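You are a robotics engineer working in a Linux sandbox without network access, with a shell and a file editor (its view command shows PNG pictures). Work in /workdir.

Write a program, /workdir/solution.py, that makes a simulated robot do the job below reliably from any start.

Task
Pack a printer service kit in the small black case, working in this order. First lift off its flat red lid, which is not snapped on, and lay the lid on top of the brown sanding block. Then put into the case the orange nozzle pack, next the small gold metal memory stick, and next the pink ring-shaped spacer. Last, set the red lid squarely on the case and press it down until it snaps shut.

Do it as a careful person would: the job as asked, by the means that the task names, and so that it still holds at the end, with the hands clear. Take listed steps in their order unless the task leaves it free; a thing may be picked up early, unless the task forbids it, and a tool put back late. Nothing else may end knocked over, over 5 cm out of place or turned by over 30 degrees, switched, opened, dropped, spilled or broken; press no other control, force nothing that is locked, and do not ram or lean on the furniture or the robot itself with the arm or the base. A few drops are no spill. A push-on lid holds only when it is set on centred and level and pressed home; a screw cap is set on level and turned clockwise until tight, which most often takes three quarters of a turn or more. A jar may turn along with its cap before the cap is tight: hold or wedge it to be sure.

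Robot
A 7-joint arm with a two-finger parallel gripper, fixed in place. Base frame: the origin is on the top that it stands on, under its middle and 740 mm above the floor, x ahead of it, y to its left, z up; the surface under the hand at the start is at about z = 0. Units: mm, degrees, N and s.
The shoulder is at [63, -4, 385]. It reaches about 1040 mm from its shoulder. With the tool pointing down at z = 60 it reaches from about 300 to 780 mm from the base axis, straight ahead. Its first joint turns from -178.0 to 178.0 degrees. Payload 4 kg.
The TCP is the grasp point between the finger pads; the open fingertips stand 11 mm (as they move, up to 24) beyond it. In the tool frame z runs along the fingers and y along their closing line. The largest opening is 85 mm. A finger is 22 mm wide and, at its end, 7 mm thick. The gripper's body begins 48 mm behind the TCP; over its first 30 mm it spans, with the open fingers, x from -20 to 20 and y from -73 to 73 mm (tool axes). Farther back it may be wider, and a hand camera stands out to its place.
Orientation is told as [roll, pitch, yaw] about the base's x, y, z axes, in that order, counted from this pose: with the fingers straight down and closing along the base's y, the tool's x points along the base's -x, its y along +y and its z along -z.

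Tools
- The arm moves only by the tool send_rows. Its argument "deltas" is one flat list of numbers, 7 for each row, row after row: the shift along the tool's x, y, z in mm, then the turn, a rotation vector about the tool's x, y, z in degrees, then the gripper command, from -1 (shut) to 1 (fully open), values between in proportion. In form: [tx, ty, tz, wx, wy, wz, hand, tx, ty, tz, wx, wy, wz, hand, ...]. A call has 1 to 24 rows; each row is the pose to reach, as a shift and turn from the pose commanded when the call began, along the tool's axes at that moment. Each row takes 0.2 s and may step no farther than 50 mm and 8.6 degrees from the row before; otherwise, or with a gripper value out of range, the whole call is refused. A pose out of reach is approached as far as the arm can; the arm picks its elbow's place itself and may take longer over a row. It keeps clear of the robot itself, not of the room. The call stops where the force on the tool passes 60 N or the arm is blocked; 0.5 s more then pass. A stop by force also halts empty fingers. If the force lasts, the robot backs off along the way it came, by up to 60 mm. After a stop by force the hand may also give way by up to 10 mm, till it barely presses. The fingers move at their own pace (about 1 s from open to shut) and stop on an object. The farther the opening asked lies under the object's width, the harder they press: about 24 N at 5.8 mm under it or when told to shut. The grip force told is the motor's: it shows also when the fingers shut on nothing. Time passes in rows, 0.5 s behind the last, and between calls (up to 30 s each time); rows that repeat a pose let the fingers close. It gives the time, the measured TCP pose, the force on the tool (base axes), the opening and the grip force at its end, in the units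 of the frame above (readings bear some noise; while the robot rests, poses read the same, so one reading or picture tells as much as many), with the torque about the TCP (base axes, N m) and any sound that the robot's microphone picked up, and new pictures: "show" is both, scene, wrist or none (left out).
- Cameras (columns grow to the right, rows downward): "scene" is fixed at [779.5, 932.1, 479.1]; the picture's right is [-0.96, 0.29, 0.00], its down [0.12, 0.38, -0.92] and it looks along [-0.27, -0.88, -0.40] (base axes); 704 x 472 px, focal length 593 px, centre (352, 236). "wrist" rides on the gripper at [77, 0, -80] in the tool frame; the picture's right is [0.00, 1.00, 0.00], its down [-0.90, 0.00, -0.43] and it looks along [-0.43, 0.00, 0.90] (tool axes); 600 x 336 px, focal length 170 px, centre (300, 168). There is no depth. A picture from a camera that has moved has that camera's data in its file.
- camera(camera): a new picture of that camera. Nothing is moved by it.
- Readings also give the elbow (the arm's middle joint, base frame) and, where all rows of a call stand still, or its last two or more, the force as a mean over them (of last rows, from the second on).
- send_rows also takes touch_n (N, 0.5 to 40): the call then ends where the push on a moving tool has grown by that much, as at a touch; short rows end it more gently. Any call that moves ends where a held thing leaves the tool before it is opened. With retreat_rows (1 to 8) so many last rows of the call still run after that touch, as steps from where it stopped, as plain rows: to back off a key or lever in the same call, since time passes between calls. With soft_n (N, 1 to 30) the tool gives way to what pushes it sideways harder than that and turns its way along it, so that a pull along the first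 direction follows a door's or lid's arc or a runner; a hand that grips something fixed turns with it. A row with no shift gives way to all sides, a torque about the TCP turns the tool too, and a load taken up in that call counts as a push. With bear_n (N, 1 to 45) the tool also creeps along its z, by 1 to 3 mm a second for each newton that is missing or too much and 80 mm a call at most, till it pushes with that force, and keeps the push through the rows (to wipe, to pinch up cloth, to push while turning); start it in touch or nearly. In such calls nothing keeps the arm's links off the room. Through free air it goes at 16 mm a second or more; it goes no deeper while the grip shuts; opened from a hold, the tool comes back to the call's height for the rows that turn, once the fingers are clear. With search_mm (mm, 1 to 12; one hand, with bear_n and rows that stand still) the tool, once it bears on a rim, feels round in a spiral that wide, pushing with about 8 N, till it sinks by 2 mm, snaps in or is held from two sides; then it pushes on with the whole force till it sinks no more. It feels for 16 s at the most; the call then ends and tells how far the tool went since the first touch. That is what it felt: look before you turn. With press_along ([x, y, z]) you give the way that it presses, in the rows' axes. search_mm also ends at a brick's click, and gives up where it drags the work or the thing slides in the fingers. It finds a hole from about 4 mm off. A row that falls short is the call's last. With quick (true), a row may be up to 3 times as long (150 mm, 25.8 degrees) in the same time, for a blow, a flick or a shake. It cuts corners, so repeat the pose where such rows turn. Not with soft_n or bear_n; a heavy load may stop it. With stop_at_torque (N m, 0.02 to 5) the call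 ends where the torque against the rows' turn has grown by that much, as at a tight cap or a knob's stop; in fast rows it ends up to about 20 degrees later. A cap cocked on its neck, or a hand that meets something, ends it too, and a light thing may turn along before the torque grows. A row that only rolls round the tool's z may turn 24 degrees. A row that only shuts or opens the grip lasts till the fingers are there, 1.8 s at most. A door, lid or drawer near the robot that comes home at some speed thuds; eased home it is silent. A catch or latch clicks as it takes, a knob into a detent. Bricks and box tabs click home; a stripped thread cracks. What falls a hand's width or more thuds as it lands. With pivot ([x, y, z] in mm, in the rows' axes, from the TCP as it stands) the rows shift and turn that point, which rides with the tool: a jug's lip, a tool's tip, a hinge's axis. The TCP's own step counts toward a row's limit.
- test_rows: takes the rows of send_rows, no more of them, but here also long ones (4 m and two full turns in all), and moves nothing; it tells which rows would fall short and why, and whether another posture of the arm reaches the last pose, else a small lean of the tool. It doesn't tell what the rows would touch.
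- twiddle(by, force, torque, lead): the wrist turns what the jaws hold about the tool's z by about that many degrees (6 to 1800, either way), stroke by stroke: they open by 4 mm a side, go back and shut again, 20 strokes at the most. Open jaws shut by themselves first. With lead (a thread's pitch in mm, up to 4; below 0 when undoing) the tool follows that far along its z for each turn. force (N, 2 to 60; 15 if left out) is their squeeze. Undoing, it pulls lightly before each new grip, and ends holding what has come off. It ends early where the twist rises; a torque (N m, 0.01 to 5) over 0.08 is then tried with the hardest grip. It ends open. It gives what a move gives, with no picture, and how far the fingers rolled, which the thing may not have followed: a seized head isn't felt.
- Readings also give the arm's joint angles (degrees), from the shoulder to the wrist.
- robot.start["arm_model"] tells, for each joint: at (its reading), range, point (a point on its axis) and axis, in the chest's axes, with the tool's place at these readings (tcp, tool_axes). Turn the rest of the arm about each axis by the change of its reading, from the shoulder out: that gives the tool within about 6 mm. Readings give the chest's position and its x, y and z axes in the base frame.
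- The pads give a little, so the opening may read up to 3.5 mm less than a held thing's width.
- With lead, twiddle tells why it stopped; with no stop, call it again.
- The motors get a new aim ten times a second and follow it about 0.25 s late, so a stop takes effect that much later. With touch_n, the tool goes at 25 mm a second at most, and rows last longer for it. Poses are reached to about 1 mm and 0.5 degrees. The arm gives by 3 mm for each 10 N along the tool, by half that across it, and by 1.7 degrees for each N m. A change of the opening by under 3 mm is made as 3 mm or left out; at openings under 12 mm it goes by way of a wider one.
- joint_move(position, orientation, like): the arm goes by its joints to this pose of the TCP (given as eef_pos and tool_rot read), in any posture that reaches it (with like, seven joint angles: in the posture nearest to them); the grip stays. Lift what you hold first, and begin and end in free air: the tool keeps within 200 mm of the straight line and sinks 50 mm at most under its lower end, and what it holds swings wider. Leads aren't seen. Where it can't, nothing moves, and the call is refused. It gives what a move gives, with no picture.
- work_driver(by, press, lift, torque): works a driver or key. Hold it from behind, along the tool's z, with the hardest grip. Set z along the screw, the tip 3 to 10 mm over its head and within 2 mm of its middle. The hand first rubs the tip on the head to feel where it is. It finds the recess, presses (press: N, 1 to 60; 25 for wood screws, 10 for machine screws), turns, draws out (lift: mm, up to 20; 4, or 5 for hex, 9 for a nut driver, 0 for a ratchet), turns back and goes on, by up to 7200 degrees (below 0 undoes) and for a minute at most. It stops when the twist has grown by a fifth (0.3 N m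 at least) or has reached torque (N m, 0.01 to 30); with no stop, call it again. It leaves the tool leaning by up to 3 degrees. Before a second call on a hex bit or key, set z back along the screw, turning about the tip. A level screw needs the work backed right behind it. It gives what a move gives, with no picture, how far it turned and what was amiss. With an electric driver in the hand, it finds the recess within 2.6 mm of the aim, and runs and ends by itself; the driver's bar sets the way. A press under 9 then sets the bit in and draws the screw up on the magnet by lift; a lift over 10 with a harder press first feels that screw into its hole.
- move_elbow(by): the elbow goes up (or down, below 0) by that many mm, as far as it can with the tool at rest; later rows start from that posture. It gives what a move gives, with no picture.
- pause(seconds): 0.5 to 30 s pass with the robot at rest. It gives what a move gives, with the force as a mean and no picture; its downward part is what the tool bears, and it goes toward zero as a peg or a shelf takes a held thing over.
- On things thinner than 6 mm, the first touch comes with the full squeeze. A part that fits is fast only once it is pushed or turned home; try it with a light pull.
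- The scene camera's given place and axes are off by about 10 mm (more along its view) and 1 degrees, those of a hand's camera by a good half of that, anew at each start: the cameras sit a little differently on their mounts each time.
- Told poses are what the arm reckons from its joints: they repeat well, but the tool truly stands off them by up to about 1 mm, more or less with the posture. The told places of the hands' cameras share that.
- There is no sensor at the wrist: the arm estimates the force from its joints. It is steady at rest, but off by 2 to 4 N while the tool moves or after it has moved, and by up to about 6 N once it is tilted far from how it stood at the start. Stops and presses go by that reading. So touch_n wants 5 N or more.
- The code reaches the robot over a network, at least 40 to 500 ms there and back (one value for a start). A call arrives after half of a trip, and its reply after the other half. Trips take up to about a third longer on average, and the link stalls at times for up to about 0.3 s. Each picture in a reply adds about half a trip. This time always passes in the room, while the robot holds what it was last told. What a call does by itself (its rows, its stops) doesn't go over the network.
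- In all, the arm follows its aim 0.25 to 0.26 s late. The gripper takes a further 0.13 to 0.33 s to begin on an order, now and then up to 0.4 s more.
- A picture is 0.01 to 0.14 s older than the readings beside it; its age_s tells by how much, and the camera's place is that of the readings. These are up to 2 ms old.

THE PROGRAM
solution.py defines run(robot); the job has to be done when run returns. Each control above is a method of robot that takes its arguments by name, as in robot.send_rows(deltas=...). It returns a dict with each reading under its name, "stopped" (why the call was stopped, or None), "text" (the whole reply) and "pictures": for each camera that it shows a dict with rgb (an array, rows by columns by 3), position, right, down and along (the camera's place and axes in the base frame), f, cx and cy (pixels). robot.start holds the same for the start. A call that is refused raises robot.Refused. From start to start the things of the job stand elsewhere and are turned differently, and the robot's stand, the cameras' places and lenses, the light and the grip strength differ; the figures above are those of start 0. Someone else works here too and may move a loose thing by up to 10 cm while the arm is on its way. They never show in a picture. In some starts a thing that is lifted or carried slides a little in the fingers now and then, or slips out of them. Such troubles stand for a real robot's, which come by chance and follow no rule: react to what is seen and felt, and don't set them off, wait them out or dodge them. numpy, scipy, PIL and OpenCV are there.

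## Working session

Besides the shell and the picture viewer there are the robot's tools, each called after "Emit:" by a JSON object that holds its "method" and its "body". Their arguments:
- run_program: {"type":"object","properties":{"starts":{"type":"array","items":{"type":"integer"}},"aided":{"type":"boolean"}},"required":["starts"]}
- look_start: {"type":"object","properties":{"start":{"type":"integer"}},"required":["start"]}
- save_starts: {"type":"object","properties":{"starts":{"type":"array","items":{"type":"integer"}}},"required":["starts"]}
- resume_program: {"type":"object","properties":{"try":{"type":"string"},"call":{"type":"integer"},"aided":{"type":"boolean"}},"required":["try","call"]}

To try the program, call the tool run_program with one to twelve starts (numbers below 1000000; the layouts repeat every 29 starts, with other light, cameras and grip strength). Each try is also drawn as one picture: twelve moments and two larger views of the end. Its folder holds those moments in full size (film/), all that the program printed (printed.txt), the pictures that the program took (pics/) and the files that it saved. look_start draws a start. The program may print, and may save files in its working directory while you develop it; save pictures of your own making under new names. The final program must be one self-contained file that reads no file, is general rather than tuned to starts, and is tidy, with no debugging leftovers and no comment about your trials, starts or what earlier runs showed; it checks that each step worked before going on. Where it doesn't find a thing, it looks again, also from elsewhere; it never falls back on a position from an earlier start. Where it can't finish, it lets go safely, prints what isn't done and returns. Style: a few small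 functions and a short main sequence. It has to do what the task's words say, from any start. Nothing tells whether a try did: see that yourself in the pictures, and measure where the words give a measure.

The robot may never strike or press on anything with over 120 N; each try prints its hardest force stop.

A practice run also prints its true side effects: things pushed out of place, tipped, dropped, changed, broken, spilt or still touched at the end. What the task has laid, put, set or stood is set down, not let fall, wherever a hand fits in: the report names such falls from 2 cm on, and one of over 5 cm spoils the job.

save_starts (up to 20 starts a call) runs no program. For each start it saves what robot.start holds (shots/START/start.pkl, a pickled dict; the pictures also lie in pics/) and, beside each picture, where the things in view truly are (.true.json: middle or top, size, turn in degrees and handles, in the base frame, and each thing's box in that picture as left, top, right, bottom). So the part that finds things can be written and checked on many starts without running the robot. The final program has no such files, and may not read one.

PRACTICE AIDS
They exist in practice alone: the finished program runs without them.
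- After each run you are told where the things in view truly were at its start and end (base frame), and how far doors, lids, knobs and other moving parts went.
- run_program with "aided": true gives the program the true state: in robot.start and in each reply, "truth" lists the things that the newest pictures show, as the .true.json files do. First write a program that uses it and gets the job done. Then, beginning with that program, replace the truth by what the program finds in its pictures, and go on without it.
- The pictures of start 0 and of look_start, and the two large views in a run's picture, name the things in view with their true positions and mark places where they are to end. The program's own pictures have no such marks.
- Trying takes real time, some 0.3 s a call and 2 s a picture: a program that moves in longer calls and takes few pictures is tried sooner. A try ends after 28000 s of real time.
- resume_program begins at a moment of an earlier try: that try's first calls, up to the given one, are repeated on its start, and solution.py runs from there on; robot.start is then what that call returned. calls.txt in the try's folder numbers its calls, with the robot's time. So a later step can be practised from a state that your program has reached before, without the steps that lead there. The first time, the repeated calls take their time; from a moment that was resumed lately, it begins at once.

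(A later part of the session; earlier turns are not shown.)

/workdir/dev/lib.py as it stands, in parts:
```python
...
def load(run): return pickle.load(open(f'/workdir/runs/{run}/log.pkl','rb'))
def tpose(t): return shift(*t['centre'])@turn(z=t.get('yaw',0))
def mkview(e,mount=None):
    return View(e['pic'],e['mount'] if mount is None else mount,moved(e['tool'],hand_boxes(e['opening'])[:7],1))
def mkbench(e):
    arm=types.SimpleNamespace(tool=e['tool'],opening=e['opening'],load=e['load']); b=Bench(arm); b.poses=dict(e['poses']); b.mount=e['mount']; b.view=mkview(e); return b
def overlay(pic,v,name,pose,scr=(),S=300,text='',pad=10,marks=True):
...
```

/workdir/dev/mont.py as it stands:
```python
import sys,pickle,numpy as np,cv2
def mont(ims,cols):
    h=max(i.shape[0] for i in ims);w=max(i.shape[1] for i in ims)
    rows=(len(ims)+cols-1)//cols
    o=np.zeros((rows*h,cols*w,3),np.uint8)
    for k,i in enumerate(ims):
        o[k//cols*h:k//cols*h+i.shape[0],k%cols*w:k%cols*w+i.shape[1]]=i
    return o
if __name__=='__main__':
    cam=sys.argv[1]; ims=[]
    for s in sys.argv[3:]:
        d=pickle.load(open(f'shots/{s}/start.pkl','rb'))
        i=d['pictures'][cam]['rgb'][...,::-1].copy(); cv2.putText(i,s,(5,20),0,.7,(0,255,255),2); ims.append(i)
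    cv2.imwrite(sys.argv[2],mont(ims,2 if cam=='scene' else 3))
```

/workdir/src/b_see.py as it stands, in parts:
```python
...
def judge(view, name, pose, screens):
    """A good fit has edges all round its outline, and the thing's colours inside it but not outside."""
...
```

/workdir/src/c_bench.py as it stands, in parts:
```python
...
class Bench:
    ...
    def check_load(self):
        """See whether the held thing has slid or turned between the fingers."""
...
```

```bash
cd /workdir; for s in 26 28; do grep -B24 -A12 -m1 "RETRY the lid didn't" runs/020_start$s/events.txt | grep -v "^pic" | sed 's/\[[-0-9, ]*\] w/w/' | cut -c1-190; echo; done; grep -h "snap" runs/019_start*/events.txt | sed 's/\[[-0-9, ]*\] w/w/' | cut -c1-200
```

```text
468 load lid [-0.6  0.5 13.9] [0.9, 0.9, 0.5]
468 fit case 0.98 [0.6, 2.2, 0.0] moved 2
471 #230 joint_move [552.5, 216.8, 104.5] w62.0/29.6 F[-0.9, 1.7, 0.2] None None
471 load lid [-0.2  0.7 13.5] [0.3, 0.6, 0.0]
471 fit case 0 [9.5, 0.8, 0.0] moved 9
471 not spotted case pic 66
473 #232 send_rows [552.7, 216.8, 104.7] w62.0/29.7 F[0.9, 1.5, 2.1] None None
476 #233 send_rows [554.1, 216.0, 80.2] w62.0/29.0 F[1.5, 0.0, 1.5] stopped in row 9: the force on the tool changed by as much as was asked; the commanded pose now lies on the row's line, as
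477 #234 send_rows [552.9, 216.4, 80.4] w67.9/0.0 F[0.5, 1.4, 1.0] None None
480 #235 send_rows [553.2, 216.0, 135.6] w67.9/0.1 F[1.1, 0.6, -0.5] None None
480 fit lid 0.99 [0.3, 0.2, 0.0] moved 0
483 #237 send_rows [553.1, 216.1, 134.9] w0.0/23.7 F[1.1, 0.6, -0.5] None None
484 #238 joint_move [552.9, 216.4, 116.0] w0.0/23.8 F[-0.2, 1.3, 1.2] None None
487 #239 send_rows [553.7, 216.4, 96.1] w0.0/24.3 F[-0.8, 1.6, 1.4] stopped in row 7: the force on the tool changed by as much as was asked; the commanded pose now lies on the row's line, as
489 #240 send_rows [555.4, 217.0, 96.0] w0.0/19.5 F[-4.9, -1.5, 19.5] None None
491 #241 send_rows [557.0, 217.7, 95.7] w0.0/20.5 F[-6.6, -2.0, 29.3] None None
493 #242 send_rows [558.5, 218.3, 95.7] w0.0/20.2 F[-7.1, -2.7, 39.9] None None
495 #243 send_rows [554.1, 216.1, 165.9] w0.0/23.6 F[0.5, 1.2, 0.9] None None
498 #244 send_rows [554.2, 216.1, 165.4] w85.2/0.1 F[0.6, 1.2, 0.9] None None
498 fit lid 0.99 [1.2, 1.1, 0.0] moved 1
498 RETRY the lid didn't snap shut
500 #246 send_rows [554.2, 216.1, 165.5] w85.2/0.0 F[0.6, 1.3, 0.9] None None
500 grip lid (62, 82, 0.6, array([554., 219.,  82.]), 16)
501 #247 send_rows [554.2, 216.1, 165.5] w82.5/0.1 F[0.6, 1.3, 1.0] None None
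503 #248 joint_move [554.5, 219.2, 132.0] w82.5/0.2 F[0.5, 0.5, 1.5] None None
503 fit lid 0.97 [1.0, 1.5, 0.0] moved 0
503 grip lid (62, 82, 0.6, array([554., 219.,  82.]), 16)
505 #250 send_rows [554.5, 219.2, 131.8] w82.5/0.0 F[-0.3, 0.0, 1.6] None None
507 #251 send_rows [553.3, 219.0, 131.7] w82.5/0.0 F[-1.1, 1.5, -0.2] None None
510 #252 send_rows [554.0, 219.4, 81.5] w82.5/0.0 F[0.9, 1.5, 0.7] None None
513 #253 send_rows [554.0, 219.5, 82.4] w62.3/29.4 F[1.0, 1.5, 0.8] None None
514 #254 send_rows [554.1, 220.4, 116.7] w62.3/29.2 F[-1.2, 1.5, -0.8] None None

391 load lid [-0.3 -0.6 13.7] [-0.1, 0.6, -0.4]
391 fit case 0.8 [-0.6, 0.4, -0.0] moved 3
393 #217 joint_move [404.5, 218.0, 105.2] w61.9/27.8 F[1.0, -0.5, -1.3] None None
393 load lid [-0.1 -0.6 14. ] [-0.2, 0.5, 0.2]
393 fit case 0 [-9.6, -7.7, -0.0] moved 12
393 not spotted case pic 64
394 #219 send_rows [404.2, 219.9, 104.8] w61.9/27.9 F[0.3, -0.6, -0.9] None None
396 #220 send_rows [403.3, 219.1, 79.8] w61.9/28.6 F[0.2, -0.9, 0.5] stopped in row 8: the force on the tool changed by as much as was asked; the commanded pose now lies on the row's line, a
398 #221 send_rows [403.3, 219.1, 79.7] w68.0/0.2 F[1.8, -2.4, 0.1] None None
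399 #222 send_rows [403.3, 219.0, 135.1] w68.0/0.1 F[1.2, -1.4, -0.9] None None
399 fit lid 0.96 [-0.0, 0.8, 0.0] moved 1
402 #224 send_rows [403.3, 219.1, 134.7] w0.0/22.8 F[0.8, -1.0, -0.5] None None
403 #225 joint_move [403.8, 219.4, 116.2] w0.0/22.9 F[0.0, 0.1, -1.3] None None
405 #226 send_rows [403.8, 220.0, 95.5] w0.0/19.1 F[0.5, -0.5, 0.1] stopped in row 7: the force on the tool changed by as much as was asked; the commanded pose now lies on the row's line, as
407 #227 send_rows [404.9, 220.5, 95.3] w0.0/18.9 F[-3.1, -3.2, 19.8] None None
408 #228 send_rows [405.7, 221.2, 95.1] w0.0/19.1 F[-2.8, -3.5, 28.1] None None
410 #229 send_rows [406.6, 221.9, 95.0] w0.0/19.2 F[-4.1, -3.9, 38.7] None None
412 #230 send_rows [404.5, 220.2, 171.4] w0.0/22.4 F[1.2, 0.3, 0.1] None None
415 #231 send_rows [404.6, 220.3, 171.1] w84.8/0.0 F[1.2, 0.3, 0.2] None None
415 fit lid 0.87 [-0.4, 0.9, 0.0] moved 1
415 RETRY the lid didn't snap shut
416 #233 send_rows [404.6, 220.3, 171.1] w84.8/0.0 F[1.2, 0.3, 0.2] None None
416 grip lid (62, 82, 0.6, array([407., 219.,  82.]), 16)
417 #234 send_rows [404.6, 220.3, 171.1] w84.8/0.1 F[1.2, 0.4, 0.2] None None
419 #235 joint_move [407.0, 218.7, 132.6] w81.9/0.1 F[0.3, -1.0, -0.6] None None
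419 fit lid 0.94 [0.7, -0.4, 0.0] moved 2
419 grip lid (62, 82, 0.6, array([408., 218.,  82.]), 16)
421 #237 send_rows [406.9, 218.8, 132.8] w81.9/0.0 F[0.3, -0.9, -0.6] None None
422 #238 send_rows [408.0, 218.0, 131.0] w81.9/0.0 F[-0.1, 0.0, 0.2] None None
425 #239 send_rows [408.0, 217.8, 82.2] w81.9/0.1 F[-0.5, 0.7, -0.5] None None
427 #240 send_rows [407.9, 217.7, 82.4] w61.9/28.3 F[-0.6, 0.7, -0.2] None None
428 #241 send_rows [407.7, 217.7, 116.2] w61.9/28.2 F[-0.3, 0.2, 0.3] None None

492 #245 send_rows [450.1, 252.5, 97.1] w0.0/14.4 F[-0.9, -1.9, 1.2] stopped in row 7: the force on the tool changed by as much as was asked; the commanded pose now lies on the row's line, as far alon
384 #203 send_rows [500.5, 236.9, 97.4] w0.0/15.3 F[-0.7, -1.0, 1.4] stopped in row 7: the force on the tool changed by as much as was asked; the commanded pose now lies on the row's line, as far alon
425 #217 send_rows [449.6, 294.1, 95.9] w0.0/16.3 F[-1.2, -3.8, 19.8] None snap
```

```bash
cd /workdir/dev; python3 - <<'E'
from lib import *
ims=[]
for s in (26,27,28,22,4):
    L=load(f'020_start{s}'); last=None; out=[]
    for k,e in enumerate(L):
        t=e['seen'].get('lid')
        if t and not e['load']:
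            key=(t['centre'],t['tilt'])
            if key!=last and len(out)<6: out.append((k,t['centre'],t['tilt']))
            last=key
    print(s,out)
    ks=[k for k,e in enumerate(L) if e['seen'].get('lid') and e['seen']['lid']['centre'][2]<45 and not e['load'] and norm(e['tool'][:3,3]-e['seen']['lid']['centre'])<150]
    for k in ks[:2]:
        e=L[k]; ims.append(overlay(e['pic'],mkview(e),'lid',tpose(e['seen']['lid']),S=300,text=f"{s} {k} tilt {e['seen']['lid']['tilt']}",marks=False))
cv2.imwrite('/tmp/o.png',mont(ims,5))
E
```

```text
26 [(0, [552.0, 217.0, 67.0], 0), (28, [451.0, 202.0, 6.0], 180), (34, [438.0, 77.0, 36.0], 180), (67, [553.0, 216.0, 66.0], 180), (68, [553.0, 215.0, 66.0], 180), (72, [551.0, 214.0, 66.0], 180)]
27 [(0, [489.0, 208.0, 67.0], 0), (25, [455.0, 120.0, 6.0], 180), (31, [341.0, 142.0, 36.0], 180), (88, [490.0, 210.0, 66.0], 180), (89, [492.0, 211.0, 66.0], 180), (93, [489.0, 211.0, 66.0], 180)]
28 [(0, [405.0, 219.0, 67.0], 0), (28, [486.0, 155.0, 6.0], 180), (34, [527.0, 67.0, 36.0], 180), (65, [404.0, 219.0, 66.0], 180), (66, [405.0, 220.0, 66.0], 180), (70, [404.0, 220.0, 66.0], 180)]
22 [(0, [430.0, -313.0, 67.0], 0), (28, [321.0, -230.0, 6.0], 0), (34, [167.0, -222.0, 36.0], 0)]
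4 [(0, [417.0, -105.0, 67.0], 0), (25, [505.0, -190.0, 36.0], 0), (31, [503.0, -193.0, 36.0], 0)]
```

View /tmp/o.png

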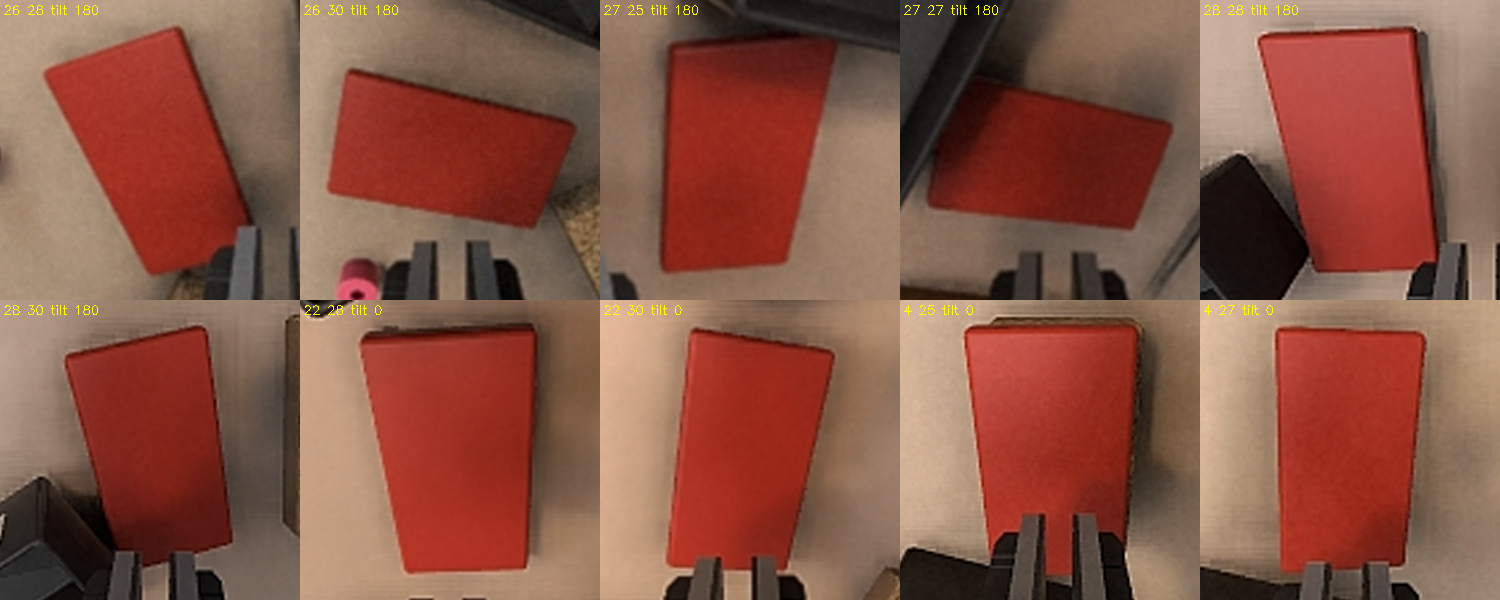

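```bash
cd /workdir; for s in 27 28 9; do grep -B9 -m1 "fingers missed" runs/020_start$s/events.txt | grep -v "^pic" | sed 's/\[[-0-9, ]*\] w/w/' | cut -c1-130; echo; done; grep -B22 -m1 "can't be set" runs/020_start27/events.txt | grep -v "^pic" | sed 's/\[[-0-9, ]*\] w/w/' | cut -c1-130; cd dev; python3 - <<'E'
from lib import *
ims=[]
L=load('020_start22')
for k in range(42,56):
    e=L[k]; t=e['seen'].get('stick')
    if t and t['centre'][2]==8:
        v=mkview(e); d=norm(v.camera[:3,3]-t['centre'])
        ims.append(overlay(e['pic'],v,'pack',tpose(t),S=200,text=f"{k} {d:.0f} tilt {t['tilt']}",marks=False,pad=0))
ims=ims[:8]
while len(ims)<8: ims.append(ims[0]*0)
for s,tt in ((27,174),(28,164),(9,178)):
    L=load(f'020_start{s}'); k=max(k for k,e in enumerate(L) if e['t']<tt)
    for e in L[k:k+2]:
        t=e['truth']['pack']; print(s,e['t'],t['centre'],t['yaw'],t['tilt'])
        ims.append(overlay(e['pic'],mkview(e),'pack',tpose(t),S=200,text=f"{s} {e['t']:.0f}",pad=30))
cv2.imwrite('/tmp/o.png',mont(ims,8))
E
```

```text
162 #82 joint_move [488.8, 284.1, 109.9] w59.6/0.1 F[-0.1, -2.0, -0.5] None None
164 #83 joint_move [551.0, 341.3, 106.8] w59.6/0.2 F[-1.9, -0.4, 0.5] None None
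164 fit pack 0.89 [-0.3, -0.3, 0.0] moved 1
164 grip pack (40, 60, 1.3, array([551., 341.,  28.]), 26)
166 #85 send_rows [550.8, 341.4, 107.0] w59.6/0.1 F[-1.9, -0.5, 0.5] None None
167 #86 send_rows [550.8, 341.2, 106.9] w59.6/0.0 F[-1.5, -1.5, -0.2] None None
172 #87 send_rows [550.5, 341.1, 27.3] w59.6/0.0 F[1.0, -1.3, -0.2] None None
174 #88 send_rows [550.4, 341.0, 27.2] w0.0/24.1 F[2.0, -1.6, -0.1] None None
174 RETRY the fingers missed the pack

152 #87 joint_move [667.2, 216.1, 110.3] w60.5/0.1 F[0.5, -1.9, -1.6] None None
154 #88 joint_move [728.8, 406.2, 113.1] w60.5/0.0 F[0.5, 0.1, -0.6] None None
154 fit pack 0.77 [0.2, 3.5, -6.3] moved 1
154 grip pack (40, 60, 1.3, array([729., 407.,  21.]), 28)
156 #90 send_rows [728.7, 406.1, 113.5] w60.5/0.1 F[0.8, -0.1, -0.3] None None
157 #91 send_rows [729.3, 406.7, 113.1] w60.5/0.0 F[1.6, -1.1, -1.7] None None
162 #92 send_rows [728.6, 408.4, 27.7] w60.5/0.0 F[0.1, -0.2, 0.2] stopped in row 23: the force on the tool changed by as much as 
164 #93 send_rows [728.6, 407.9, 27.5] w0.0/22.9 F[-0.2, -1.4, -0.5] None None
164 RETRY the fingers missed the pack

165 #85 joint_move [660.8, 308.3, 115.8] w60.2/0.1 F[-1.4, -1.4, 0.5] None None
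168 #86 joint_move [689.3, 384.5, 106.0] w60.2/0.1 F[-0.3, -1.7, 1.8] None None
168 fit pack 0.87 [-0.2, -0.1, 0.0] moved 1
168 grip pack (40, 60, 0.0, array([688., 384.,  27.]), 42)
170 #88 send_rows [689.3, 384.4, 106.2] w60.2/0.1 F[-0.1, -1.6, 2.0] None None
171 #89 send_rows [687.8, 385.0, 106.9] w60.2/0.1 F[-0.3, -2.3, 0.9] None None
176 #90 send_rows [688.7, 383.4, 26.6] w60.2/0.0 F[-0.8, -2.3, 2.2] None None
178 #91 send_rows [688.8, 383.5, 26.7] w0.0/21.5 F[-0.7, -2.2, 2.0] None None
178 RETRY the fingers missed the pack

287 #151 send_rows [561.0, 329.8, 106.1] w59.6/0.1 F[-0.5, -1.7, -0.6] None None
288 #152 send_rows [561.5, 330.0, 104.9] w59.6/0.1 F[-1.5, -1.3, -0.1] None None
293 #153 send_rows [562.1, 330.2, 27.0] w59.6/0.1 F[-0.6, -1.8, 1.9] None None
295 #154 send_rows [562.5, 330.2, 27.7] w39.2/43.0 F[-0.6, -1.8, 2.5] None None
297 #155 send_rows [562.8, 331.0, 122.4] w39.2/43.5 F[-0.4, -0.6, -1.3] None None
300 #156 joint_move [504.6, 380.1, 143.1] w39.2/42.3 F[-1.2, 0.8, -0.8] None None
303 #157 joint_move [494.6, 368.4, 152.5] w39.2/42.6 F[-1.1, 0.3, -1.2] None None
304 #158 joint_move [487.0, 300.5, 155.6] w39.2/42.9 F[-1.7, 0.2, -0.4] None None
306 #159 joint_move [472.1, 202.1, 162.6] w39.2/43.0 F[-1.4, 1.0, -0.7] None None
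308 #160 joint_move [455.4, 113.6, 167.5] w39.2/42.6 F[-2.7, 0.3, -1.8] None None
308 load pack [-20.8   0.   25.8] [13.2, -3.7, 12.4]
308 fit case 0.62 [-2.1, 0.3, 0.0] moved 1
311 #162 joint_move [471.4, 194.9, 160.8] w39.2/42.4 F[-3.3, -0.1, -1.6] None None
313 #163 joint_move [487.3, 299.5, 159.9] w39.2/42.8 F[-1.0, -0.8, 0.4] None None
315 #164 joint_move [494.9, 370.4, 160.8] w39.2/42.5 F[-0.4, -1.2, 0.9] None None
317 #165 joint_move [504.5, 376.6, 153.5] w39.2/42.7 F[0.3, 0.4, -1.2] None None
320 #166 joint_move [534.1, 372.8, 146.0] w39.2/42.9 F[0.9, -0.7, -1.7] None None
322 #167 joint_move [562.5, 330.4, 135.3] w39.2/43.1 F[0.2, -0.3, -1.0] None None
328 #168 send_rows [562.7, 329.9, 27.8] w39.2/42.4 F[0.2, -0.6, 0.0] stopped in row 24: the force on the tool changed by as much a
329 #169 send_rows [562.7, 330.0, 27.7] w48.0/0.0 F[0.5, -0.5, -0.7] None None
332 #170 send_rows [562.2, 329.7, 138.2] w48.0/0.1 F[-0.1, -2.3, -2.6] None None
332 RETRY the pack can't be set down as it is held
27 163.5 [543.0, 384.0, 9.0] 101.0 0
27 180.4 [456.0, 356.0, 9.0] 88.0 0
28 154.5 [772.0, 401.0, 9.0] -8.0 0
28 170.0 [809.0, 343.0, 9.0] -13.0 0
9 167.9 [721.0, 356.0, 9.0] 139.0 0
9 184.8 [777.0, 352.0, 9.0] 138.0 0
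```

View /tmp/o.png

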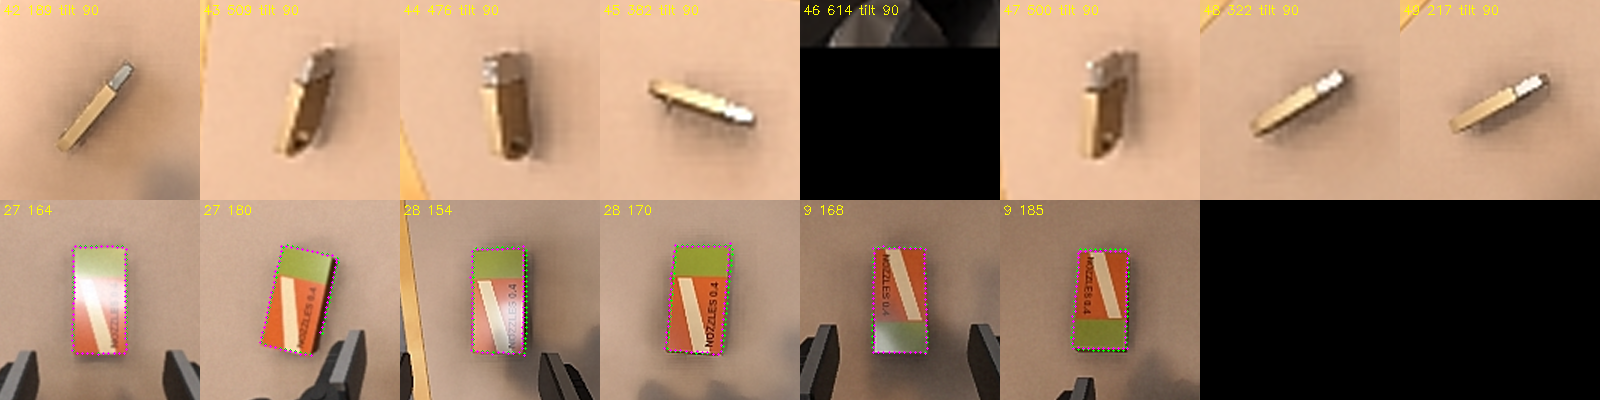

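```bash
cd /workdir; grep -h "load pack\|grip pack\|RETRY" runs/020_start27/events.txt | sed -n 1,40p | cut -c1-110; cd dev; python3 - <<'E'
from lib import *
ims=[]
L=load('020_start27')
for k,e in enumerate(L):
    if e['load'] and e['load'][0]=='pack':
        t=e['seen'].get('pack'); v=mkview(e); p=e['tool']@e['load'][1]; print(k,e['t'],t and (t['centre'],t['tilt']),p[:3,3].round(),round(np.degrees(np.arccos(p[2,2]))))
        b=mkbench(e); b.check_load(); 
        ims.append(overlay(e['pic'],v,'pack',p,S=260,text=f"{k} before {judge(v,'pack',p,()).score:.2f}",pad=25))
        q=e['tool']@b.arm.load[1]; ims.append(overlay(e['pic'],v,'pack',q,S=260,text=f"{k} after {judge(v,'pack',q,()).score:.2f}",pad=25))
cv2.imwrite('/tmp/o.png',mont(ims,6))
E
```

```text
108 RETRY the lid slipped out
154 grip pack (40, 60, 1.3, array([550., 341.,  28.]), 26)
164 grip pack (40, 60, 1.3, array([551., 341.,  28.]), 26)
174 RETRY the fingers missed the pack
177 grip pack (40, 48, 2.3, array([551., 341.,  28.]), 26)
180 grip pack (40, 60, 2.0, array([456., 399.,  27.]), 18)
190 grip pack (40, 60, 2.0, array([457., 399.,  27.]), 18)
208 RETRY the pack slipped out
215 grip pack (40, 60, 0.0, array([383., 402.,  27.]), 42)
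224 grip pack (40, 60, 0.0, array([384., 402.,  27.]), 42)
244 RETRY the pack slipped out
253 grip pack (40, 60, 2.7, array([476., 321.,  27.]), 10)
257 grip pack (40, 60, 2.7, array([476., 321.,  27.]), 10)
272 RETRY the pack slipped out
279 grip pack (40, 60, 2.7, array([561., 330.,  27.]), 10)
285 grip pack (40, 60, 2.7, array([562., 330.,  27.]), 10)
308 load pack [-20.8   0.   25.8] [13.2, -3.7, 12.4]
332 RETRY the pack can't be set down as it is held
341 grip pack (40, 48, 3.7, array([562., 330.,  27.]), 10)
346 grip pack (40, 48, 3.7, array([562., 330.,  27.]), 10)
370 load pack [-21.3  -0.   25.1] [12.8, -4.0, 12.2]
395 RETRY the pack can't be set down as it is held
404 grip pack (40, 60, 2.7, array([562., 330.,  27.]), 10)
409 grip pack (40, 60, 2.7, array([562., 330.,  27.]), 10)
434 load pack [-23.7  -0.   30.9] [12.3, -4.4, 5.6]
436 RETRY the pack slipped out
450 grip pack (40, 60, 0.7, array([516.,  94.,  27.]), 34)
457 grip pack (40, 60, 0.7, array([517.,  94.,  27.]), 34)
476 load pack [-27.4  -0.   40.1] [-0.3, 0.2, 0.0]
478 load pack [-27.8  -0.1  40.9] [-1.2, 0.2, -0.6]
518 RETRY the stick slipped out
597 RETRY the spacer slipped out
688 RETRY the lid didn't snap shut
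733 RETRY the lid didn't snap shut
778 RETRY the lid didn't snap shut
822 RETRY the lid didn't snap shut
866 RETRY the lid didn't snap shut
924 RETRY the lid didn't snap shut
970 RETRY the lid didn't snap shut
1019 RETRY the lid didn't snap shut
47 308.2 ([444.0, 117.0, 122.0], 52) [444. 118. 122.] 52
52 369.9 ([442.0, 119.0, 122.0], 52) [442. 119. 122.] 52
57 433.6 ([444.0, 119.0, 122.0], 54) [442. 119. 121.] 52
62 475.6 ([501.0, 310.0, 121.0], 52) [502. 310. 122.] 52
63 478.1 ([474.0, 214.0, 122.0], 52) [473. 214. 122.] 52
```

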